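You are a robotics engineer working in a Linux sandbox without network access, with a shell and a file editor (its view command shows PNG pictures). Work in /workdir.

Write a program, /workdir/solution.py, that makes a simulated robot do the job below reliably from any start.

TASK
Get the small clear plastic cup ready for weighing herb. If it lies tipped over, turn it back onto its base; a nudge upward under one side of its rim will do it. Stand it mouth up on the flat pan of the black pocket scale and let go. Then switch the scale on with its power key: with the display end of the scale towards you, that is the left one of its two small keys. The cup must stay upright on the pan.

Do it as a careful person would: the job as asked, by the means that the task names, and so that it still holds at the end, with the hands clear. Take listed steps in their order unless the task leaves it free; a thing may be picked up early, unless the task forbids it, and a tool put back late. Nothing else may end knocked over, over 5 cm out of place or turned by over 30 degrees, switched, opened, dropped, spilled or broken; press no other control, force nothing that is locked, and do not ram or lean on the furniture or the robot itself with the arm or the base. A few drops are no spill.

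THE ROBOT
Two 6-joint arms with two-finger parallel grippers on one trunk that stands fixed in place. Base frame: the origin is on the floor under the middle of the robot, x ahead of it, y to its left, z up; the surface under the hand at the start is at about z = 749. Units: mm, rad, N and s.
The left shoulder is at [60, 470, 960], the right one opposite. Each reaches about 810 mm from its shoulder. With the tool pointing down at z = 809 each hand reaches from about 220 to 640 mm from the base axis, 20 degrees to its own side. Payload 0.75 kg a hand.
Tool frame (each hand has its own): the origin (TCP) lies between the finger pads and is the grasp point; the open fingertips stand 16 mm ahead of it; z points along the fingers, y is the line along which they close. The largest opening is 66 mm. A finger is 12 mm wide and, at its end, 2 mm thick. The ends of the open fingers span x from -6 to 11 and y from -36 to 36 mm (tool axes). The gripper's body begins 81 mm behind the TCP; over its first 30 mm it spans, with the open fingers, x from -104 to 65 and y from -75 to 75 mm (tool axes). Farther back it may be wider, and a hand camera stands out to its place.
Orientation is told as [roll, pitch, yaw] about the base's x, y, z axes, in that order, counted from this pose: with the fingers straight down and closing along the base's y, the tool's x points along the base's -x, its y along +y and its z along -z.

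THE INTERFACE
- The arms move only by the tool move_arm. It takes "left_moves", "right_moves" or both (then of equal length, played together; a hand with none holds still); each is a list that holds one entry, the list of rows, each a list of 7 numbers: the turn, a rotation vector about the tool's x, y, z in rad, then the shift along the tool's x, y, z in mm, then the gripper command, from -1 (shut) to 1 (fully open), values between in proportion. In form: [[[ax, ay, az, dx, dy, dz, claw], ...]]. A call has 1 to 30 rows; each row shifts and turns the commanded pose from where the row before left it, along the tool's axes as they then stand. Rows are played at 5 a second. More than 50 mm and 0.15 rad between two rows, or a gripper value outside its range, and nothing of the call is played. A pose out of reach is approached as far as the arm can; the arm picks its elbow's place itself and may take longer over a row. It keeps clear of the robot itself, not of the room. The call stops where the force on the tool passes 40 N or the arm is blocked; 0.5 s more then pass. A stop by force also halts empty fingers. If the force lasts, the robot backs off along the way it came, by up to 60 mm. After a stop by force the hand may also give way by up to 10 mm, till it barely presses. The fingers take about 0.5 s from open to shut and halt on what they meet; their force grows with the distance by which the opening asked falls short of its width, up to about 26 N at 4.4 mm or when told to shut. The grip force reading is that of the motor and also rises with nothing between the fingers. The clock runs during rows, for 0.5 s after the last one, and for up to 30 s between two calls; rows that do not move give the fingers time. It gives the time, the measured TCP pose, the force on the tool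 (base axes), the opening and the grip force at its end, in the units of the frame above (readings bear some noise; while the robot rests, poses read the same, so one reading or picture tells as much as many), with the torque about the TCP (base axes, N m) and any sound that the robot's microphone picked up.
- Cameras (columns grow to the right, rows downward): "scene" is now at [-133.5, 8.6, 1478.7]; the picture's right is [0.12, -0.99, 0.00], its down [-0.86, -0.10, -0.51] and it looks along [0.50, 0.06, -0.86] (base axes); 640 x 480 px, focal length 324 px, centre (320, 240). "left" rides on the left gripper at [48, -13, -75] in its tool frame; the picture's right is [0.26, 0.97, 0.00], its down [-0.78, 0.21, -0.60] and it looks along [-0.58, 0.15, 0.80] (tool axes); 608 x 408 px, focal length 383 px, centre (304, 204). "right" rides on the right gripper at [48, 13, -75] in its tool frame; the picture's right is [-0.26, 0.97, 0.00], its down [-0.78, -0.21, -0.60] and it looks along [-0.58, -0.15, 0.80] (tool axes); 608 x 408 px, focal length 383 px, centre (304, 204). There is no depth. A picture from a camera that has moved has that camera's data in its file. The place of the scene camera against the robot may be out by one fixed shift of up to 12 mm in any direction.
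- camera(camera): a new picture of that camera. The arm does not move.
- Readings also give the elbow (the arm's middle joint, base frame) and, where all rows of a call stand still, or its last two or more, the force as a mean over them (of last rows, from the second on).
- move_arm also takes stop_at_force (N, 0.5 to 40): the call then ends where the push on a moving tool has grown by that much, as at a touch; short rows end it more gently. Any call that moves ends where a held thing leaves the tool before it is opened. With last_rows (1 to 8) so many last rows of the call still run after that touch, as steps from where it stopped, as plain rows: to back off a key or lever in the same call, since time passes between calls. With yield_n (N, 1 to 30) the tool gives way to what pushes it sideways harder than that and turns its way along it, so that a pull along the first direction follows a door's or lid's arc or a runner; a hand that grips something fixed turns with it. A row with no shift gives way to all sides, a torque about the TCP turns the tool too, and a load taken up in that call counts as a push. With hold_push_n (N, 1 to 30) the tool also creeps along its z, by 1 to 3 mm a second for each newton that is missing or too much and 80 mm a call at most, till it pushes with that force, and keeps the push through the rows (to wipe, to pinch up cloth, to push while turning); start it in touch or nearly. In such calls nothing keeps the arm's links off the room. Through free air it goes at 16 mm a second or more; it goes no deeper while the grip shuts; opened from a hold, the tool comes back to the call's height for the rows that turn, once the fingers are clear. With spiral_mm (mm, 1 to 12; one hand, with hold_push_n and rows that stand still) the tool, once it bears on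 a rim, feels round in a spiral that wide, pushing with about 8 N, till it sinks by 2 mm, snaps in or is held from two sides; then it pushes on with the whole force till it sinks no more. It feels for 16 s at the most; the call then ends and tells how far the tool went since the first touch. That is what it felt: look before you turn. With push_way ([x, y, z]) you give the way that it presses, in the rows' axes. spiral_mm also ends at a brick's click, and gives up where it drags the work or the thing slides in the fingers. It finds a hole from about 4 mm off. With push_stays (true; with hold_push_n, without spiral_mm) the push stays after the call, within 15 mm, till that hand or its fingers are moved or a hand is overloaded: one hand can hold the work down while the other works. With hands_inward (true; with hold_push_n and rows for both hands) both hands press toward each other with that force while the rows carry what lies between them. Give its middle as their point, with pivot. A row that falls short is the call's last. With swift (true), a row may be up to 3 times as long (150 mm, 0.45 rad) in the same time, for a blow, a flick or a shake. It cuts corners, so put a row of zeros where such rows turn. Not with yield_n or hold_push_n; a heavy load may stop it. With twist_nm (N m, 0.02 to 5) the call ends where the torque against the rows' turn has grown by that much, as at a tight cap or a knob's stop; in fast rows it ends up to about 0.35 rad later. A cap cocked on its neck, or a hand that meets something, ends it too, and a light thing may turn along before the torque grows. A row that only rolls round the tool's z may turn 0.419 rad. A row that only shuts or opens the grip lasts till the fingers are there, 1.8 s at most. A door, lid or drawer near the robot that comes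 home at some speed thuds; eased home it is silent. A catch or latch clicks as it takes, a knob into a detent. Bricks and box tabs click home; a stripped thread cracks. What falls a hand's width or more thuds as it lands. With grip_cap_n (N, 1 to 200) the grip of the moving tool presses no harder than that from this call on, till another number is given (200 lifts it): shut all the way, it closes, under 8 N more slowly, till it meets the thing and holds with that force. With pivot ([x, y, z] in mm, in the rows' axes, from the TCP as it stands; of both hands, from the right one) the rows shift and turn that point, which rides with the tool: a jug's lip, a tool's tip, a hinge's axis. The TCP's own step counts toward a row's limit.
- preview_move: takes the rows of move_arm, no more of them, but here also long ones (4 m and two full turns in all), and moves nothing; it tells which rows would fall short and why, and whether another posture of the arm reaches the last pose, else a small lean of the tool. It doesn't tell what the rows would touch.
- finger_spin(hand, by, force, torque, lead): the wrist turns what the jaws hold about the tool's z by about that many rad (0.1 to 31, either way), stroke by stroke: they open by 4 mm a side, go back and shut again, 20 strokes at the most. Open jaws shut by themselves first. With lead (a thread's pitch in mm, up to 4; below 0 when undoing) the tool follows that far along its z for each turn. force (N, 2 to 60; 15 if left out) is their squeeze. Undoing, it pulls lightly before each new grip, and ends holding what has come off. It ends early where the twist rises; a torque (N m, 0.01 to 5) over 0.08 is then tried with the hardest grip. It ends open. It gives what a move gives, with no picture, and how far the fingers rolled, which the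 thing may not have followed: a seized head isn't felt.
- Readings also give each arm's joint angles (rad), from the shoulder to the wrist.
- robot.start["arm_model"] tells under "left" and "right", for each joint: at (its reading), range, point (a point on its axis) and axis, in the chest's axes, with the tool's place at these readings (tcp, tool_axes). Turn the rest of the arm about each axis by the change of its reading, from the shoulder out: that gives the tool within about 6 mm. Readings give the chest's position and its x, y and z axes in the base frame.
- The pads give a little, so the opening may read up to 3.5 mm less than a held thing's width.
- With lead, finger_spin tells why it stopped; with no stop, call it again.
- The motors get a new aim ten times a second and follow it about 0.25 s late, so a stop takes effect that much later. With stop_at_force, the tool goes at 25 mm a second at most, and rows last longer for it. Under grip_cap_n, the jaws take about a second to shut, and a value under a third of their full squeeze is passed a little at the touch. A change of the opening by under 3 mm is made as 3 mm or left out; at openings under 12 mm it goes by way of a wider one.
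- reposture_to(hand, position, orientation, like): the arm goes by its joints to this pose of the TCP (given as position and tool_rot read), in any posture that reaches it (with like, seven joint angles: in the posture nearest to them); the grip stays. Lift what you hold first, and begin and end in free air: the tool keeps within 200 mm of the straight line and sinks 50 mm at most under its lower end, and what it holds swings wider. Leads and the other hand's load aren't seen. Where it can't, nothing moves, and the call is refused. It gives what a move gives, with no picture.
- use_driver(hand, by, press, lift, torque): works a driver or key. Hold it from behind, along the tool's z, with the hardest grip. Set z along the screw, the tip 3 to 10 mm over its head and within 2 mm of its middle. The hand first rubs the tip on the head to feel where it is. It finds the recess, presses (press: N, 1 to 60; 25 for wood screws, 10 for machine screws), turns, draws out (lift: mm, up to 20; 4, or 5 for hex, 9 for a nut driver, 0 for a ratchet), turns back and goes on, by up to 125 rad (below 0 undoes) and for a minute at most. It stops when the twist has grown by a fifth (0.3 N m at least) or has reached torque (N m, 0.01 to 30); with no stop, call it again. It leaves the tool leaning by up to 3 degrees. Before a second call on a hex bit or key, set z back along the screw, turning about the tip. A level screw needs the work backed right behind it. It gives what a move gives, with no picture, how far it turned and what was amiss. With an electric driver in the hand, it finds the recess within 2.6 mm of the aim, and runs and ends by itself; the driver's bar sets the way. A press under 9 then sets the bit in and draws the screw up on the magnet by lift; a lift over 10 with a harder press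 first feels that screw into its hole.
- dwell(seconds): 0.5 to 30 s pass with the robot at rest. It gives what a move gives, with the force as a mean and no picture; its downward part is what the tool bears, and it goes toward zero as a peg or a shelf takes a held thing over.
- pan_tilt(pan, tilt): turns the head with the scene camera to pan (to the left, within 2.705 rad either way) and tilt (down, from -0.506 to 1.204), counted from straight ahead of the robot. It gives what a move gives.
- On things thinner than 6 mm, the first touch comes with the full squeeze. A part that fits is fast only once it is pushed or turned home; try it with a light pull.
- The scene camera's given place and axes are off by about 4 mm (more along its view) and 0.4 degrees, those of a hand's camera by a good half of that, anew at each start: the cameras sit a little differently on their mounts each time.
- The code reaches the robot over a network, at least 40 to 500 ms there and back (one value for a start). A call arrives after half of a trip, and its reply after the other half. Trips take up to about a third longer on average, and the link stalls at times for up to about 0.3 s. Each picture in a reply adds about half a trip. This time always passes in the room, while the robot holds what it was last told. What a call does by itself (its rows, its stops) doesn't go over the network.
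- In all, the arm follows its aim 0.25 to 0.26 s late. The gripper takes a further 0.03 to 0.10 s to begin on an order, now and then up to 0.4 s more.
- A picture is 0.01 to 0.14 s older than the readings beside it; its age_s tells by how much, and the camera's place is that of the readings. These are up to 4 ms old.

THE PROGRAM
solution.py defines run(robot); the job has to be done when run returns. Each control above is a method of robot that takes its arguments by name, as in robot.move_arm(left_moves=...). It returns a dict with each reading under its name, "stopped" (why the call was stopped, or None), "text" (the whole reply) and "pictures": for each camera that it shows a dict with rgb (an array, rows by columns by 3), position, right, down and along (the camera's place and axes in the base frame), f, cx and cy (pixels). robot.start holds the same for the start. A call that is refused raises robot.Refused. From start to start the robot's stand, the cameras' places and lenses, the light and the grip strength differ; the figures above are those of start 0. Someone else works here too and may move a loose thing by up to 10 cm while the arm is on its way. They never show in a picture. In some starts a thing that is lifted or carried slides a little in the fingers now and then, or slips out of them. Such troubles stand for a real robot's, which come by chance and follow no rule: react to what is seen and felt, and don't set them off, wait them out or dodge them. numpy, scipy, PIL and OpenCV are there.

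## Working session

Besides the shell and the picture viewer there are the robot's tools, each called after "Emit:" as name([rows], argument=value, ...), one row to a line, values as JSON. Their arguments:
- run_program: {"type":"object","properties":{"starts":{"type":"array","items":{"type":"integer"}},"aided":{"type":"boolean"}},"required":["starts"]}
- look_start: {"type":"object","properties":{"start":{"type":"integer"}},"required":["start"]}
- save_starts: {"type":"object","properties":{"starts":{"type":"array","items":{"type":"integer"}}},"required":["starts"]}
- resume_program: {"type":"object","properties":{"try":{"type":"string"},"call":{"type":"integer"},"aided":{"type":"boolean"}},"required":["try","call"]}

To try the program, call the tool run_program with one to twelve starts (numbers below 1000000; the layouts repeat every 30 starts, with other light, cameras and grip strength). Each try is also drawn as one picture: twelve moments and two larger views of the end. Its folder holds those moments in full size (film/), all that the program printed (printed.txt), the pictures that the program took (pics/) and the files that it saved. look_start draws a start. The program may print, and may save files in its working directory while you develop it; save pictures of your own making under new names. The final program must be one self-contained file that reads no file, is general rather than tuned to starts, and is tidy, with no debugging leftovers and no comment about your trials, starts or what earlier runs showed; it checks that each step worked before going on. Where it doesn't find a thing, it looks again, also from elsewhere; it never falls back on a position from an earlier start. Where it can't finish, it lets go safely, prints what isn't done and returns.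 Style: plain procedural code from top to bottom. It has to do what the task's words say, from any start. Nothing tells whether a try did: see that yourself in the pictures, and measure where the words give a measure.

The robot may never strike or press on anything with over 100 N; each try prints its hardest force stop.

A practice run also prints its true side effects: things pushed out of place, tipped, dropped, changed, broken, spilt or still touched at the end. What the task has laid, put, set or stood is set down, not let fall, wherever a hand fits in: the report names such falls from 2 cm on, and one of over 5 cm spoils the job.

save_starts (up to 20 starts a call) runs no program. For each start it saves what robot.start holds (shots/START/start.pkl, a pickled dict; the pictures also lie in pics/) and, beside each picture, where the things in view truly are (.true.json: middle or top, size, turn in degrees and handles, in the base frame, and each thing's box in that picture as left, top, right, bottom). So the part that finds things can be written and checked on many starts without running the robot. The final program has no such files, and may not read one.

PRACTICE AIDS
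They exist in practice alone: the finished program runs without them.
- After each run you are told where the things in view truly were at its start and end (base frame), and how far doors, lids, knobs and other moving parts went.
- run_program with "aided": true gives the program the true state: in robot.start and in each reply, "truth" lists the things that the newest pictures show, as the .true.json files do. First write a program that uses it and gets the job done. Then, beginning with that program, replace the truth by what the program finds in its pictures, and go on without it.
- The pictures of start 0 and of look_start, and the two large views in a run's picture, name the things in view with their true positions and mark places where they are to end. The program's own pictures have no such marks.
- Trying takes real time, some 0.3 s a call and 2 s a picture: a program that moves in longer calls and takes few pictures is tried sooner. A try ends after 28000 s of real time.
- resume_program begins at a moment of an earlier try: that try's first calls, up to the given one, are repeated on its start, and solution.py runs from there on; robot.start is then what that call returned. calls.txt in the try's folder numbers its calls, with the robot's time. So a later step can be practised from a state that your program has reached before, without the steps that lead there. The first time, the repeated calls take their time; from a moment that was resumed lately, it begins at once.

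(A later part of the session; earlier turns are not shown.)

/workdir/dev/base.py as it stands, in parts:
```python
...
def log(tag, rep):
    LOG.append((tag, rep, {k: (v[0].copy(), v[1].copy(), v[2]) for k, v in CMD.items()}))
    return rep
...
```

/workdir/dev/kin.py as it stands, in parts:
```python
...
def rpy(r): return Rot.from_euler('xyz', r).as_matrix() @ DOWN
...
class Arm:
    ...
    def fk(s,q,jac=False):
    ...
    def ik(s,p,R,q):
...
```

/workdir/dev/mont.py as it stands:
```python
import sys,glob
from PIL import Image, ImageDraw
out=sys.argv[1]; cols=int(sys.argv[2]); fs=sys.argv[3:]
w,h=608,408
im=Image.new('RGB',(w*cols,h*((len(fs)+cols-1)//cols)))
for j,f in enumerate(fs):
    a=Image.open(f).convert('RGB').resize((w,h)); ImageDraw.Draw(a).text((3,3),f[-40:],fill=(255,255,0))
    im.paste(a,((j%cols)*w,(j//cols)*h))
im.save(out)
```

Emit:
run_program(starts=[0,1,2,3], aided=true)

```text
start 0: the program ran to its end; ended at 82 s after 70 calls; force stops 0; side effects: none; picture: runs/004_start0/film.png
truly, at the start (base frame, mm): weighing cup middle [363.0, 65.0, 767.0], turned -158.0 degrees; scale pan top [393.0, -50.0, 763.0], turned -90.0 degrees; scale power key middle [356.0, -32.0, 761.0], slid to -0.0 (shut 0.0, open 1.0); dial middle [350.0, 160.0, 797.0], turned to -0.0 degrees (shut 0.0, open 355.0); scale tare key middle [356.0, -68.0, 761.0], slid to -0.0 (shut 0.0, open 1.0); pocket scale middle [380.0, -50.0, 756.0], turned -90.0 degrees; kitchen timer middle [350.0, 160.0, 766.0], turned -90.0 degrees; spare plastic liner sheet middle [565.0, 121.0, 749.0], its own corners [[455.0, 206.0, 749.0], [455.0, 36.0, 749.0], [675.0, 37.0, 750.0], [675.0, 206.0, 749.0]], 100% lying open; tea bag middle [510.0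, 295.0, 753.0]; wooden pestle middle [613.0, -273.0, 766.0], turned 16.0 degrees; tea bag middle [600.0, 285.0, 753.0]
truly, at the end (base frame, mm): weighing cup middle [363.0, 65.0, 767.0], turned -158.0 degrees; scale pan top [393.0, -50.0, 763.0], turned -90.0 degrees; scale power key middle [356.0, -32.0, 761.0], slid to -0.0 (shut 0.0, open 1.0); dial middle [350.0, 160.0, 797.0], turned to -0.0 degrees (shut 0.0, open 355.0); pocket scale middle [380.0, -50.0, 756.0], turned -90.0 degrees; kitchen timer middle [350.0, 160.0, 766.0], turned -90.0 degrees; spare plastic liner sheet middle [565.0, 121.0, 749.0], its own corners [[455.0, 206.0, 749.0], [455.0, 36.0, 749.0], [675.0, 37.0, 750.0], [675.0, 206.0, 749.0]], 100% lying open; tea bag middle [510.0, 295.0, 753.0]; tea bag middle [600.0, 285.0, 753.0]; sealed sachet middle [721.0, 2.0, 797.0], turned -94.0 degrees; sealed sachet middle [722.0, 10.0, 797.0], turned -94.0 degrees; sealed sachet middle [721.0, -2.0, 797.0], turned -94.0 degrees; sealed sachet middle [720.0, -7.0, 797.0], turned -94.0 degrees; sealed sachet middle [723.0, 14.0, 797.0], turned -94.0 degrees; sealed sachet middle [720.0, -11.0, 797.0], turned -94.0 degrees; sealed sachet middle [721.0, -15.0, 796.0], turned -94.0 degrees
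truly, parts that move: scale power key slides from 0 (shut) to 1 (open) mm: -0 at the start, -0 to -0 on the way, -0 at the end; dial turns from 0 (shut) to 355 (open) degrees: -0 at the start, -0 to -0 on the way, -0 at the end; scale tare key slides from 0 (shut) to 1 (open) mm: -0 at the start, -0 to -0 on the way, -0 at the end
80. -30. 806.] err [ 0.  -1.6  3.6] rot err [ 0.3 -0.2 -0.1] F [-10.8, -12.3, 5.0] w 65.9 stopped None []
s1 t 53.5 cmd [380. -34. 806.] err [0.  3.2 4.2] rot err [ 0.5 -0.2  0.1] F [0.7, 2.1, 3.3] w 65.9 stopped None []
s1 t 54.7 cmd [380. -38. 806.] err [-1.   3.5  1.4] rot err [0.3 0.  0.2] F [5.3, 6.7, -0.5] w 65.9 stopped None []
s1 t 55.9 cmd [380. -42. 806.] err [-1.4  2.7 -2.3] rot err [0.1 0.3 0.2] F [7.5, 8.1, -1.8] w 65.9 stopped None []
s1 t 57.1 cmd [380. -46. 806.] err [-1.   2.4 -5.1] rot err [-0.1  0.5  0.2] F [7.5, 9.4, -3.2] w 65.9 stopped None []
s1 t 58.3 cmd [380. -50. 806.] err [-2.2  0.3 -9.4] rot err [-0.5  0.9  0.1] F [10.0, 11.0, -6.7] w 65.9 stopped None []
s0 t 59.4 cmd [384. -50. 806.] err [-4.1 -2.  -9.2] rot err [-0.6  0.7  0.2] F [-4.0, -2.4, -4.9] w 65.9 stopped None []
s0 t 60.6 cmd [388. -50. 806.] err [-4.5 -2.5 -7.6] rot err [-0.5  0.6  0.1] F [-7.1, -5.1, -3.2] w 65.9 stopped None []
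s0 t 61.8 cmd [392. -50. 806.] err [-3.  -1.4 -3.6] rot err [-0.2  0.2  0.1] F [-8.7, -7.8, -0.1] w 65.9 stopped None []
s0 t 63.0 cmd [396. -50. 806.] err [-2.1  0.1  0.5] rot err [ 0.2 -0.   0.1] F [-11.4, -10.2, 1.8] w 65.9 stopped None []
s0 t 64.1 cmd [400. -50. 806.] err [-1.9 -0.3  2.9] rot err [ 0.3 -0.2  0.1] F [-12.1, -10.9, 4.1] w 65.9 stopped None []
s0 t 65.2 cmd [396. -50. 806.] err [1.1 0.8 3.1] rot err [ 0.4 -0.1  0.1] F [1.8, 0.1, 2.5] w 65.9 stopped None []
s0 t 66.5 cmd [392. -50. 806.] err [2.2 1.4 1.5] rot err [ 0.3  0.1 -0.1] F [7.7, 5.8, 0.5] w 65.9 stopped None []
s0 t 67.7 cmd [388. -50. 806.] err [ 0.4  0.7 -2.7] rot err [0.1 0.3 0. ] F [9.0, 6.8, -2.0] w 65.9 stopped None []
s0 t 68.8 cmd [384. -50. 806.] err [ 0.6  0.8 -5.2] rot err [-0.1  0.5 -0. ] F [8.5, 8.0, -2.9] w 65.9 stopped None []
s0 t 70.0 cmd [380. -50. 806.] err [-0.7 -0.4 -8.7] rot err [-0.4  0.9 -0.1] F [10.9, 10.0, -6.2] w 65.9 stopped None []
w0 t 71.8 cmd [380. -50. 826.] err [ -4.9  -3.  -13.7] rot err [-0.9  1.  -0. ] F [0.3, 2.8, -7.3] w 65.9 stopped None []
w1 t 74.2 cmd [380. -50. 826.] err [ -2.6  -5.4 -16.7] rot err [-1.2  0.9  0. ] F [-2.3, -2.6, -10.2] w 65.9 stopped None []
w2 t 77.0 cmd [380. -50. 826.] err [-1.2  0.3  4. ] rot err [ 0.3  0.  -0.3] F [-13.8, -13.5, 1.6] w 65.9 stopped None []
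w3 t 79.3 cmd [380.   5. 876.] err [ -1.2  -0.9 -14.8] rot err [-1.1  1.1  0.1] F [14.3, 15.9, -5.5] w 65.9 stopped None []
w4 t 81.4 cmd [363.  55. 836.] err [-1.3 -1.3  3.3] rot err [ 0.  -0.   0.1] F [-9.8, -16.3, 3.7] w 65.9 stopped None []

start 1: the program ran to its end; ended at 68 s after 70 calls; force stops 0; side effects: none; picture: runs/004_start1/film.png
truly, at the start (base frame, mm): weighing cup middle [463.0, 64.0, 767.0], turned -158.0 degrees; scale pan top [492.0, -50.0, 763.0], turned -90.0 degrees; dial middle [450.0, 160.0, 797.0], turned to -0.0 degrees (shut 0.0, open 355.0); kitchen timer middle [450.0, 160.0, 766.0], turned -90.0 degrees; scale tare key middle [456.0, -68.0, 761.0], slid to -0.0 (shut 0.0, open 1.0); pocket scale middle [480.0, -50.0, 756.0], turned -90.0 degrees; tea bag middle [610.0, 295.0, 753.0]
truly, at the end (base frame, mm): weighing cup middle [463.0, 64.0, 767.0], turned -158.0 degrees; scale pan top [492.0, -50.0, 763.0], turned -90.0 degrees; scale power key middle [456.0, -32.0, 761.0], slid to -0.0 (shut 0.0, open 1.0); dial middle [450.0, 160.0, 797.0], turned to -0.0 degrees (shut 0.0, open 355.0); kitchen timer middle [450.0, 160.0, 766.0], turned -90.0 degrees; pocket scale middle [480.0, -50.0, 756.0], turned -90.0 degrees; scale tare key middle [456.0, -68.0, 761.0], slid to -0.0 (shut 0.0, open 1.0); spare plastic liner sheet middle [665.0, 121.0, 749.0], its own corners [[555.0, 206.0, 749.0], [555.0, 36.0, 749.0], [775.0, 36.0, 750.0], [775.0, 206.0, 749.0]], 100% lying open; tea bag middle [610.0, 295.0, 753.0]; tea bag middle [700.0, 285.0, 753.0]; sealed sachet middle [821.0, 1.0, 797.0], turned -94.0 degrees; sealed sachet middle [822.0, 9.0, 797.0], turned -94.0 degrees; sealed sachet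 middle [821.0, -3.0, 797.0], turned -94.0 degrees; sealed sachet middle [823.0, 13.0, 797.0], turned -94.0 degrees; sealed sachet middle [820.0, -7.0, 797.0], turned -94.0 degrees; sealed sachet middle [820.0, -11.0, 797.0], turned -94.0 degrees
truly, parts that move: dial turns from 0 (shut) to 355 (open) degrees: -0 at the start, -0 to -0 on the way, -0 at the end; scale tare key slides from 0 (shut) to 1 (open) mm: -0 at the start, -0 to -0 on the way, -0 at the end; scale power key slides from 0 (shut) to 1 (open) mm: -0 at the start, -0 to -0 on the way, -0 at the end
.4  4.6] rot err [ 0.2 -0.2 -0. ] F [-13.5, -12.0, 4.0] w 65.9 stopped None []
s1 t 44.9 cmd [480. -34. 806.] err [0.4 3.7 4.3] rot err [ 0.1 -0.3  0.3] F [4.0, 4.7, 2.2] w 65.9 stopped None []
s1 t 45.9 cmd [480. -38. 806.] err [-0.5  2.6 -0.2] rot err [-0.2  0.1  0.5] F [7.7, 6.8, 0.6] w 65.9 stopped None []
s1 t 46.9 cmd [480. -42. 806.] err [-1.5  2.1 -4.7] rot err [-0.4  0.6  0.4] F [9.9, 8.2, -1.0] w 65.9 stopped None []
s1 t 47.9 cmd [480. -46. 806.] err [-2.7  1.3 -9.8] rot err [-0.7  0.9  0.4] F [11.9, 9.7, -3.3] w 65.9 stopped None []
s1 t 48.8 cmd [480. -50. 806.] err [ -3.1   0.4 -13.4] rot err [-0.9  1.2  0.4] F [13.1, 11.7, -5.9] w 65.9 stopped None []
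s0 t 49.8 cmd [484. -50. 806.] err [ -4.7  -1.2 -11.7] rot err [-0.8  1.1  0.3] F [-5.2, -2.5, -3.9] w 65.9 stopped None []
s0 t 50.8 cmd [488. -50. 806.] err [-3.5  0.  -6.4] rot err [-0.5  0.6  0.3] F [-10.0, -5.9, -1.3] w 65.9 stopped None []
s0 t 51.8 cmd [492. -50. 806.] err [-2.2  1.1 -0.6] rot err [-0.1  0.2  0.3] F [-11.6, -8.4, 2.2] w 65.9 stopped None []
s0 t 52.8 cmd [496. -50. 806.] err [-0.9  1.6  4.5] rot err [ 0.1 -0.1  0.4] F [-15.0, -10.9, 3.6] w 65.9 stopped None []
s0 t 53.8 cmd [500. -50. 806.] err [-1.6  2.1  4.6] rot err [ 0.1 -0.2  0.4] F [-16.2, -11.4, 3.6] w 65.9 stopped None []
s0 t 54.8 cmd [496. -50. 806.] err [2.2 1.3 3.3] rot err [ 0.1 -0.2  0.2] F [6.2, 4.3, 3.4] w 65.9 stopped None []
s0 t 55.8 cmd [492. -50. 806.] err [ 1.6 -0.5 -2.6] rot err [-0.2  0.4  0.3] F [8.2, 6.3, -0.6] w 65.9 stopped None []
s0 t 56.7 cmd [488. -50. 806.] err [-0.2 -2.  -9.3] rot err [-0.6  0.8  0.1] F [12.2, 8.0, -4.2] w 65.9 stopped None []
s0 t 57.8 cmd [484. -50. 806.] err [ -1.2  -1.9 -13.8] rot err [-0.9  1.2  0.1] F [15.1, 11.2, -6.2] w 65.9 stopped None []
s0 t 58.8 cmd [480. -50. 806.] err [ -2.3  -3.  -18.7] rot err [-1.2  1.6  0.1] F [17.0, 12.3, -9.7] w 65.9 stopped None []
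w0 t 60.4 cmd [480. -50. 826.] err [-3.5 -0.2 -5.8] rot err [-0.3  0.8 -0.3] F [-10.2, -6.9, -2.5] w 65.9 stopped None []
w1 t 62.3 cmd [480. -50. 826.] err [ -4.2  -5.4 -20.7] rot err [-1.6  1.6 -0.2] F [2.9, 1.8, -8.1] w 65.9 stopped None []
w2 t 64.6 cmd [480. -50. 826.] err [-1.8  1.2  4.1] rot err [ 0.2 -0.1 -0.1] F [-20.1, -15.8, 1.8] w 65.9 stopped None []
w3 t 66.5 cmd [480.   5. 876.] err [ -1.4  -3.5 -19.8] rot err [-1.4  1.4  0.4] F [18.6, 15.5, -4.7] w 65.9 stopped None []
w4 t 68.2 cmd [463.  55. 836.] err [-0.4 -1.7  3.9] rot err [-0.1  0.   0.3] F [-15.9, -18.4, 3.3] w 65.9 stopped None []

start 2: the program ran to its end; ended at 69 s after 70 calls; force stops 0; side effects: none; picture: runs/004_start2/film.png
truly, at the start (base frame, mm): weighing cup middle [363.0, 14.0, 767.0], turned -158.0 degrees; scale pan top [392.0, -100.0, 763.0], turned -90.0 degrees; dial middle [350.0, 110.0, 797.0], turned to -0.0 degrees (shut 0.0, open 355.0); kitchen timer middle [350.0, 110.0, 766.0], turned -90.0 degrees; pocket scale middle [380.0, -100.0, 756.0], turned -90.0 degrees; tea bag middle [510.0, 245.0, 753.0]; spare plastic liner sheet middle [565.0, 71.0, 749.0], its own corners [[455.0, 156.0, 749.0], [455.0, -14.0, 749.0], [675.0, -14.0, 750.0], [675.0, 156.0, 749.0]], 100% lying open; tea bag middle [600.0, 235.0, 753.0]; wooden pestle middle [613.0, -323.0, 766.0], turned 16.0 degrees; sealed sachet middle [713.0, -163.0, 797.0], turned -94.0 degrees; sealed sachet middle [713.0, -155.0, 797.0], turned -94.0 degrees; sealed sachet middle [714.0, -181.0, 797.0], turned -94.0 degrees; sealed sachet middle [713.0, -151.0, 796.0], turned -94.0 degrees; sealed sachet middle [714.0, -159.0, 796.0], turned -94.0 degrees; sealed sachet middle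 [715.0, -185.0, 796.0], turned -94.0 degrees; sealed sachet middle [715.0, -146.0, 797.0], turned -94.0 degrees
truly, at the end (base frame, mm): weighing cup middle [363.0, 14.0, 767.0], turned -158.0 degrees; scale pan top [392.0, -100.0, 763.0], turned -90.0 degrees; scale power key middle [356.0, -82.0, 761.0], slid to -0.0 (shut 0.0, open 1.0); dial middle [350.0, 110.0, 797.0], turned to -0.0 degrees (shut 0.0, open 355.0); pocket scale middle [380.0, -100.0, 756.0], turned -90.0 degrees; kitchen timer middle [350.0, 110.0, 766.0], turned -90.0 degrees; spare plastic liner sheet middle [565.0, 71.0, 749.0], its own corners [[455.0, 156.0, 749.0], [455.0, -14.0, 749.0], [675.0, -14.0, 750.0], [675.0, 156.0, 749.0]], 100% lying open; tea bag middle [510.0, 245.0, 753.0]; sponge middle [515.0, 455.0, 765.0]; tea bag middle [600.0, 235.0, 753.0]; wooden pestle middle [613.0, -323.0, 766.0], turned 16.0 degrees; open filter bag middle [700.0, 295.0, 784.0]; flour scoop middle [590.0, 550.0, 770.0], turned 0.0 degrees; filling beaker middle [700.0, 295.0, 772.0], turned -90.0 degrees; cereal bowl middle [685.0, 425.0, 779.0], turned -90.0 degrees; cardboard box middle [793.0, -114.0, 799.0], turned -94.0 degrees
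truly, parts that move: dial turns from 0 (shut) to 355 (open) degrees: -0 at the start, -0 to -0 on the way, -0 at the end; scale power key slides from 0 (shut) to 1 (open) mm: -0 at the start, -0 to -0 on the way, -0 at the end; scale tare key slides from 0 (shut) to 1 (open) mm: -0 at the start, -0 to -0 on the way, -0 at the end
  5.1] rot err [0.3 0.  0.4] F [-9.5, -10.3, 4.9] w 65.9 stopped None []
s1 t 45.6 cmd [380. -84. 806.] err [0.3 2.5 5.5] rot err [ 0.5 -0.2  0.3] F [2.0, 2.0, 3.0] w 65.9 stopped None []
s1 t 46.6 cmd [380. -88. 806.] err [-0.3  2.3  2.6] rot err [ 0.2 -0.   0.2] F [4.6, 5.5, 0.2] w 65.9 stopped None []
s1 t 47.6 cmd [380. -92. 806.] err [0.7 1.7 0.3] rot err [0.  0.1 0.2] F [6.4, 6.8, -1.2] w 65.9 stopped None []
s1 t 48.6 cmd [380. -96. 806.] err [-0.7  1.  -3. ] rot err [-0.3  0.3  0.1] F [8.0, 8.0, -3.7] w 65.9 stopped None []
s1 t 49.6 cmd [ 380. -100.  806.] err [-1.2  0.9 -5.4] rot err [-0.5  0.5  0.1] F [8.2, 10.2, -6.4] w 65.9 stopped None []
s0 t 50.6 cmd [ 384. -100.  806.] err [-3.5 -1.9 -5.6] rot err [-0.7  0.6  0.1] F [-5.3, -2.5, -3.8] w 65.9 stopped None []
s0 t 51.6 cmd [ 388. -100.  806.] err [-2.4 -1.6 -2.4] rot err [-0.5  0.3  0.1] F [-7.3, -4.2, -1.3] w 65.9 stopped None []
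s0 t 52.5 cmd [ 392. -100.  806.] err [-1.3 -0.9  1.1] rot err [-0.1 -0.1  0. ] F [-9.8, -5.6, 0.0] w 65.9 stopped None []
s0 t 53.5 cmd [ 396. -100.  806.] err [-1.1 -0.1  3.9] rot err [ 0.1 -0.3  0.2] F [-12.0, -7.2, 3.5] w 65.9 stopped None []
s0 t 54.5 cmd [ 400. -100.  806.] err [-1.4  0.1  4.6] rot err [ 0.2 -0.4  0.1] F [-12.1, -7.0, 3.3] w 65.9 stopped None []
s0 t 55.5 cmd [ 396. -100.  806.] err [2.1 0.8 4.8] rot err [ 0.3 -0.3  0. ] F [3.1, 1.7, 2.1] w 65.9 stopped None []
s0 t 56.5 cmd [ 392. -100.  806.] err [1.1 0.9 2.1] rot err [0.3 0.1 0. ] F [6.8, 3.8, 0.0] w 65.9 stopped None []
s0 t 57.5 cmd [ 388. -100.  806.] err [ 0.8  0.7 -0.8] rot err [-0.   0.3 -0.1] F [8.5, 5.6, -1.4] w 65.9 stopped None []
s0 t 58.5 cmd [ 384. -100.  806.] err [ 0.7 -0.3 -3.7] rot err [-0.3  0.6 -0. ] F [11.1, 6.6, -3.6] w 65.9 stopped None []
s0 t 59.5 cmd [ 380. -100.  806.] err [ 0.1 -0.4 -6.5] rot err [-0.4  0.7  0.1] F [9.8, 8.1, -5.8] w 65.9 stopped None []
w0 t 61.1 cmd [ 380. -100.  826.] err [ -5.   -3.5 -12. ] rot err [-1.1  1.  -0.3] F [-3.1, -0.2, -8.1] w 65.9 stopped None []
w1 t 63.0 cmd [ 380. -100.  826.] err [ -5.1  -5.8 -14.3] rot err [-1.6  1.3  0.2] F [0.5, 0.6, -7.8] w 65.9 stopped None []
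w2 t 65.3 cmd [ 380. -100.  826.] err [-0.9 -0.3  4.3] rot err [ 0.2 -0.2 -0.4] F [-9.3, -8.3, 2.2] w 65.9 stopped None []
w3 t 67.3 cmd [380. -45. 876.] err [  0.3  -2.1 -12.1] rot err [-1.3  0.9  0.4] F [12.2, 11.6, -4.3] w 65.9 stopped None []
w4 t 69.0 cmd [363.   5. 836.] err [-0.8 -3.1  4.8] rot err [-0.  -0.2  0. ] F [-9.3, -13.1, 3.1] w 65.9 stopped None []

start 3: the program ran to its end; ended at 81 s after 70 calls; force stops 0; side effects: none; picture: runs/004_start3/film.png
truly, at the start (base frame, mm): weighing cup middle [413.0, 14.0, 767.0], turned -158.0 degrees; scale pan top [442.0, -100.0, 763.0], turned -90.0 degrees; scale power key middle [406.0, -82.0, 761.0], slid to -0.0 (shut 0.0, open 1.0); dial middle [400.0, 110.0, 797.0], turned to -0.0 degrees (shut 0.0, open 355.0); scale tare key middle [406.0, -118.0, 761.0], slid to -0.0 (shut 0.0, open 1.0); kitchen timer middle [400.0, 110.0, 766.0], turned -90.0 degrees; pocket scale middle [430.0, -100.0, 756.0], turned -90.0 degrees; tea bag middle [560.0, 245.0, 753.0]; spare plastic liner sheet middle [615.0, 71.0, 749.0], its own corners [[505.0, 156.0, 749.0], [505.0, -14.0, 749.0], [725.0, -14.0, 750.0], [725.0, 156.0, 749.0]], 100% lying open; wooden pestle middle [663.0, -323.0, 766.0], turned 16.0 degrees; tea bag middle [650.0, 235.0, 753.0]
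truly, at the end (base frame, mm): weighing cup middle [413.0, 14.0, 767.0], turned -158.0 degrees; scale pan top [442.0, -100.0, 763.0], turned -90.0 degrees; scale power key middle [406.0, -82.0, 761.0], slid to -0.0 (shut 0.0, open 1.0); dial middle [400.0, 110.0, 797.0], turned to -0.0 degrees (shut 0.0, open 355.0); kitchen timer middle [400.0, 110.0, 766.0], turned -90.0 degrees; pocket scale middle [430.0, -100.0, 756.0], turned -90.0 degrees; spare plastic liner sheet middle [615.0, 71.0, 749.0], its own corners [[505.0, 156.0, 749.0], [505.0, -14.0, 749.0], [725.0, -14.0, 750.0], [725.0, 156.0, 749.0]], 100% lying open; tea bag middle [560.0, 245.0, 753.0]; tea bag middle [650.0, 235.0, 753.0]; sponge middle [565.0, 455.0, 765.0]; sealed sachet middle [771.0, -49.0, 797.0], turned -94.0 degrees; sealed sachet middle [772.0, -41.0, 797.0], turned -94.0 degrees; sealed sachet middle [771.0, -53.0, 797.0], turned -94.0 degrees; sealed sachet middle [773.0, -37.0, 797.0], turned -94.0 degrees; sealed sachet middle [770.0, -57.0, 797.0], turned -94.0 degrees; sealed sachet middle [770.0, -61.0, 797.0], turned -94.0 degrees
truly, parts that move: scale power key slides from 0 (shut) to 1 (open) mm: -0 at the start, -0 to -0 on the way, -0 at the end; dial turns from 0 (shut) to 355 (open) degrees: -0 at the start, -0 to -0 on the way, -0 at the end; scale tare key slides from 0 (shut) to 1 (open) mm: -0 at the start, -0 to -0 on the way, -0 at the end
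] rot err [ 0.1 -0.1  0.3] F [-8.7, -9.4, 4.2] w 66.1 stopped None []
s1 t 52.8 cmd [430. -84. 806.] err [0.8 3.1 5.4] rot err [ 0.3 -0.3  0.4] F [2.8, 2.2, 2.9] w 66.1 stopped None []
s1 t 54.0 cmd [430. -88. 806.] err [0.1 2.7 1.9] rot err [ 0.2 -0.2  0.4] F [5.1, 4.1, 2.1] w 66.1 stopped None []
s1 t 55.1 cmd [430. -92. 806.] err [0.3 2.3 0. ] rot err [ 0.  -0.   0.4] F [6.1, 5.2, -0.5] w 66.1 stopped None []
s1 t 56.2 cmd [430. -96. 806.] err [-0.7  1.9 -3.7] rot err [-0.2  0.2  0.3] F [7.1, 6.3, -3.0] w 66.1 stopped None []
s1 t 57.4 cmd [ 430. -100.  806.] err [-1.1  1.1 -6.2] rot err [-0.4  0.5  0.3] F [9.0, 7.8, -5.5] w 66.1 stopped None []
s0 t 58.5 cmd [ 434. -100.  806.] err [-3.6 -0.3 -5.6] rot err [-0.5  0.6  0.3] F [-7.0, -4.0, -2.2] w 66.1 stopped None []
s0 t 59.7 cmd [ 438. -100.  806.] err [-3.1 -0.6 -2.8] rot err [-0.2  0.3  0.4] F [-8.0, -4.1, 0.0] w 66.1 stopped None []
s0 t 60.9 cmd [ 442. -100.  806.] err [-1.5  1.   2. ] rot err [ 0.  -0.2  0.3] F [-9.5, -7.0, 1.8] w 66.1 stopped None []
s0 t 62.0 cmd [ 446. -100.  806.] err [-1.1  0.9  4.3] rot err [ 0.2 -0.4  0.3] F [-12.6, -7.0, 4.7] w 66.1 stopped None []
s0 t 63.2 cmd [ 450. -100.  806.] err [-1.4  0.9  4.7] rot err [ 0.2 -0.4  0.4] F [-12.9, -7.5, 3.9] w 66.1 stopped None []
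s0 t 64.4 cmd [ 446. -100.  806.] err [2.6 0.9 4.7] rot err [ 0.3 -0.3  0.2] F [4.3, 2.7, 3.6] w 66.1 stopped None []
s0 t 65.5 cmd [ 442. -100.  806.] err [1.2 0.6 0.3] rot err [ 0.1 -0.   0.1] F [7.1, 3.7, 0.9] w 66.1 stopped None []
s0 t 66.7 cmd [ 438. -100.  806.] err [ 1.5  0.  -2.6] rot err [-0.1  0.3  0.1] F [7.4, 4.8, -1.0] w 66.1 stopped None []
s0 t 67.8 cmd [ 434. -100.  806.] err [ 0.3  0.  -6.2] rot err [-0.3  0.7  0.2] F [10.4, 6.2, -4.9] w 66.1 stopped None []
s0 t 69.0 cmd [ 430. -100.  806.] err [-0.4 -1.1 -9.7] rot err [-0.6  0.9  0.2] F [12.2, 8.1, -6.9] w 66.1 stopped None []
w0 t 70.7 cmd [ 430. -100.  826.] err [ -4.2  -1.  -10.2] rot err [-0.5  0.9 -0.2] F [-4.0, -2.3, -5.0] w 66.1 stopped None []
w1 t 73.1 cmd [ 430. -100.  826.] err [ -4.1  -5.1 -17. ] rot err [-1.3  1.5 -0.1] F [2.4, 0.4, -7.8] w 66.1 stopped None []
w2 t 75.8 cmd [ 430. -100.  826.] err [-1.8  0.9  4.5] rot err [ 0.3 -0.2 -0.1] F [-13.8, -9.9, 1.8] w 66.1 stopped None []
w3 t 78.1 cmd [430. -45. 876.] err [ -0.6  -2.2 -16. ] rot err [-1.4  1.1  0.3] F [14.6, 12.4, -5.1] w 66.1 stopped None []
w4 t 80.2 cmd [413.   5. 836.] err [-0.1 -1.4  4.3] rot err [-0.1 -0.2  0.1] F [-9.7, -12.3, 3.6] w 66.1 stopped None []
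```

```bash
cd /workdir; python3 dev/mont.py /tmp/a.png 3 $(ls runs/004_start1/pics/*right.png | tail -12); python3 -c "import matplotlib; print(matplotlib.__version__)"; cat > /tmp/j.py <<'E'
import sys;sys.path.insert(0,'dev')
from kin import *
import pickle
np.set_printoptions(suppress=True,precision=1,linewidth=200)
for st in (1,):
  L=pickle.load(open(f'runs/004_start{st}/log.pkl','rb'))
  A=Arm(L[0][1],'right');qp=A.at
  for tag,rep,c in L:
    if 'right_position' not in rep: continue
    q=np.array(rep['right_joint angles'])[J]
    q,_=A.ik(np.array(rep['right_position']),rpy(rep['right_tool_rot']),q)
    qc,e=A.ik(c['right'][0],c['right'][1],q)
    Jm=A.fk(q,True)[2]
    tau=Jm[:3].T@np.array(rep['right_ft_force'])/1000+Jm[3:].T@np.array(rep['right_ft_torque'])
    print(tag.ljust(3),'lag',((qc-q)*1000).round().astype(int),'mv',((q-qp)*1000).round().astype(int),'tau',(tau*100).round().astype(int));qp=q
E
python3 /tmp/j.py
```

```text
start lag [0 0 0 0 0 0] mv [ 0  1 -1  1  1  0] tau [  1 -26 -21  -2   3   1]
f   lag [-1  0  0  3  0  0] mv [ 1  0  0 -3  0  0] tau [-45 -23 -52 -12  -7  -2]
v0  lag [  0   9   7   5 -10   2] mv [-233  300   75  500 -839 1323] tau [  60 -128   56  -10  108  -14]
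v1  lag [ 0 11 -8  0 -1  3] mv [  74  117 -199  -73   43  144] tau [ 82 150 564 -43 377   4]
v2  lag [ -3 -27  -1   4  -5   0] mv [ -18 -105  433  176 -247 -245] tau [-102   95 -442   31 -270   -8]
v3  lag [-2 10 -6 -1 -4  4] mv [ -36  123 -291  -70  130   72] tau [152  94 499 -30 315   7]
v4  lag [-2  5 13  3 -9 -2] mv [ -58   36   71  105  -67 -167] tau [ -19 -346 -269   31  -55  -10]
v5  lag [  5 -28  11   1  -9   2] mv [ 61  -1  69  -3 -61  43] tau [-170  113 -336   28 -231    7]
v6  lag [-2  9  7  4 -9 -1] mv [-21   4   1  46 -16 -74] tau [  13 -282 -186   24  -12   -7]
s2  lag [-2  1  7  3 -6 -1] mv [ 0  0 -1 -6  3  9] tau [ 32 -55 101   6  60  12]
s2  lag [-1 -7  6  0 -3  2] mv [-1  1  0 -5  4  7] tau [ -2 -33 -30  10 -27   6]
s2  lag [ -2 -14   4   1  -1   1] mv [ 0 -1  1 -9  5 11] tau [-65  94  -4  -3 -58   9]
s2  lag [ -2 -21   3   1  -2  -1] mv [ 0  0  0 -8  7 11] tau [-11 269 153 -20   0   7]
s2  lag [ -2 -29   5   5  -6  -4] mv [  0   0  -2 -11  11  12] tau [ -5 384 266 -34  37   9]
s2  lag [ -1 -34   0   2  -4   0] mv [-1 -2  3 -4  5  5] tau [ -1 480 250 -33   5   7]
s2  lag [ -1 -37   1   2  -3  -2] mv [ 0 -4 -3 -7  6 11] tau [-56 557 259 -45 -21   9]
s2  lag [ -1 -37   1  -1  -3   2] mv [ 0 -7 -2 -5  7  6] tau [-20 450 146 -26 -53   3]
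s2  lag [ -1 -38   0   1  -4   2] mv [ 0 -6 -1 -9  8  8] tau [-75 513 269 -51  -5   6]
s2  lag [ -1 -36  -2   0  -4   3] mv [ 0 -9 -1 -6  7  8] tau [-58 473 198 -36 -36   8]
s2  lag [ -1 -34  -3   0  -5   3] mv [ 0 -9 -1 -7  9  8] tau [ 31 410 106 -13 -63   4]
s2  lag [ -1 -34  -4   0  -5   1] mv [ 0 -7 -1 -7  8 11] tau [ 18 484 247 -37   0   4]
s2  lag [ -1 -24  -4   5  -9  -4] mv [ 0 -3  3  2 -4 -4] tau [  6 309 123 -30  15  -7]
s2  lag [  0 -19   1   6 -11  -2] mv [ -1   1  -3   6  -5 -11] tau [ 48 139   0  -2 -10  -5]
s2  lag [ -1 -12   3   4  -9  -1] mv [  0   0   0   9  -9 -10] tau [ 56  30 -30   4   3  -5]
s2  lag [ -1  -4   4   7 -11  -5] mv [ 0 -1  1  4 -6 -5] tau [ 18 -32  73 -16  74  -7]
s2  lag [ 0  2  7  6 -9 -5] mv [ 0  1 -1  9 -9 -9] tau [ -61 -139 -111   -2  -18   -8]
s2  lag [ -1  10   8   8 -12  -9] mv [ 0  0  1  5 -4 -6] tau [  59 -163   29   -3   90   -9]
s2  lag [  0  10   9   7 -10  -5] mv [  0   7   0   9  -9 -13] tau [ -17 -342 -212   26  -17   -6]
s2  lag [  0   8  11   9 -13  -7] mv [ 0  9 -1  5 -4 -7] tau [  27 -254  -92   11   38   -9]
s2  lag [ 0 11  7  3 -9 -2] mv [ -1   4   6  14 -11 -15] tau [  -9 -283 -179   18  -14   -8]
s2  lag [-1 14  7  7 -8 -7] mv [ 1  5  1  3 -7 -4] tau [   0 -286 -217   25  -34   -8]
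s2  lag [ -1   9   6   9 -11  -7] mv [ 0 13  1  7 -4 -9] tau [ 122 -208   46    4  119   -9]
s2  lag [ -1   8   9  13 -13 -12] mv [ 0  9 -2  4 -4 -5] tau [ 105 -153  130   -8  153   -7]
s1  lag [  3  10   0   4 -10  -1] mv [ 2  5 -5 -1  0  5] tau [ 23  32 451 -50 261   6]
s1  lag [ 2 10  1  4 -7 -4] mv [  7   8 -17  -9  -1  19] tau [ 81  -6 433 -36 252  10]
s1  lag [ 2  9  0  6 -6 -5] mv [  6   8 -14 -12   1  17] tau [106  -3 427 -33 252   5]
s1  lag [ 2  9 -1  4 -5 -3] mv [  6   8 -15  -9   2  14] tau [117  26 437 -30 254   8]
s1  lag [ 2  9 -2  1 -3  0] mv [  7   8 -15  -6   1  13] tau [ 72   1 409 -36 240   4]
s1  lag [ -5   1  14  11  -7 -12] mv [ 0  1  0  0  1 -4] tau [  29 -217 -264   30  -96   -8]
s1  lag [ -3  -7  15  10 -12  -7] mv [ -7   0  14  11   2 -20] tau [ -31 -171 -330   30 -143   -9]
s1  lag [ -4 -15  15  10 -12 -11] mv [ -6   0  15   9  -3 -13] tau [ -60 -118 -361   32 -174   -8]
s1  lag [ -4 -23  14   9 -10  -8] mv [ -6   1  16  12  -4 -19] tau [ -77  -28 -373   26 -204  -11]
s1  lag [ -3 -29  15   9 -11  -8] mv [ -7  -1  14  10  -1 -16] tau [ -44   81 -367   37 -221   -5]
s0  lag [ -3 -18  -1   2  -4  -2] mv [-5 -2 -2  0  3 -1] tau [ 91 300 296 -25  92   8]
s0  lag [ -4 -10  -1   4  -4  -3] mv [ -4   1 -20  -8   9   6] tau [149 237 400 -31 181   6]
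s0  lag [-3  0 -1  1 -3 -1] mv [ -5   0 -19  -4   9   3] tau [113  69 368 -31 207   3]
s0  lag [-2  7  1  2 -7  0] mv [ -6   2 -21  -7  13   4] tau [137  37 443 -31 266   9]
s0  lag [-4  9 -1  2 -4  0] mv [ -3   9 -17  -7   8   5] tau [165  56 479 -31 293   9]
s0  lag [ 1 -1 14  8 -9 -6] mv [ 0  0  5  1 -5  1] tau [ -52 -294 -333   31 -116  -10]
s0  lag [  4 -12  16   6 -14  -3] mv [ 2  1 17  9 -5 -8] tau [ -48 -101 -289   25 -137   -9]
s0  lag [  4 -20  10   3 -10  -1] mv [  5  -1  25   9 -15  -7] tau [-144   37 -314   14 -199   -8]
s0  lag [  2 -29  13   7 -10  -6] mv [ 7  0 15  2 -9  1] tau [-138   76 -398   21 -260   -9]
s0  lag [  2 -37  12   7 -10  -6] mv [  5  -1  19   7 -10  -4] tau [-175  236 -363   12 -280   -5]
w0  lag [-3 -6 -8 -3  3 -8] mv [ -36   -3 -114   16  235 -209] tau [111 295 439 -54 196  15]
w1  lag [  1 -31  -7   5   0  -5] mv [  96  -17   16 -439  -98  787] tau [-50 426 163 -14  -9   9]
w2  lag [-3 11 -8 -1  2 -5] mv [ -40  107 -311   89  398 -621] tau [168 200 619 -10 469  11]
w3  lag [  4 -33   4   0  -9   9] mv [  44  -65  107  162 -286  249] tau [-206   70 -444   -6 -377  -15]
w4  lag [ 2 10 -6  0 -9  5] mv [  88  109 -144  -45  -37  106] tau [104 101 515 -30 421   4]Traceback (most recent call last):
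  File "<string>", line 1, in <module>
    import matplotlib; print(matplotlib.__version__)
    ^^^^^^^^^^^^^^^^^
ModuleNotFoundError: No module named 'matplotlib'
```

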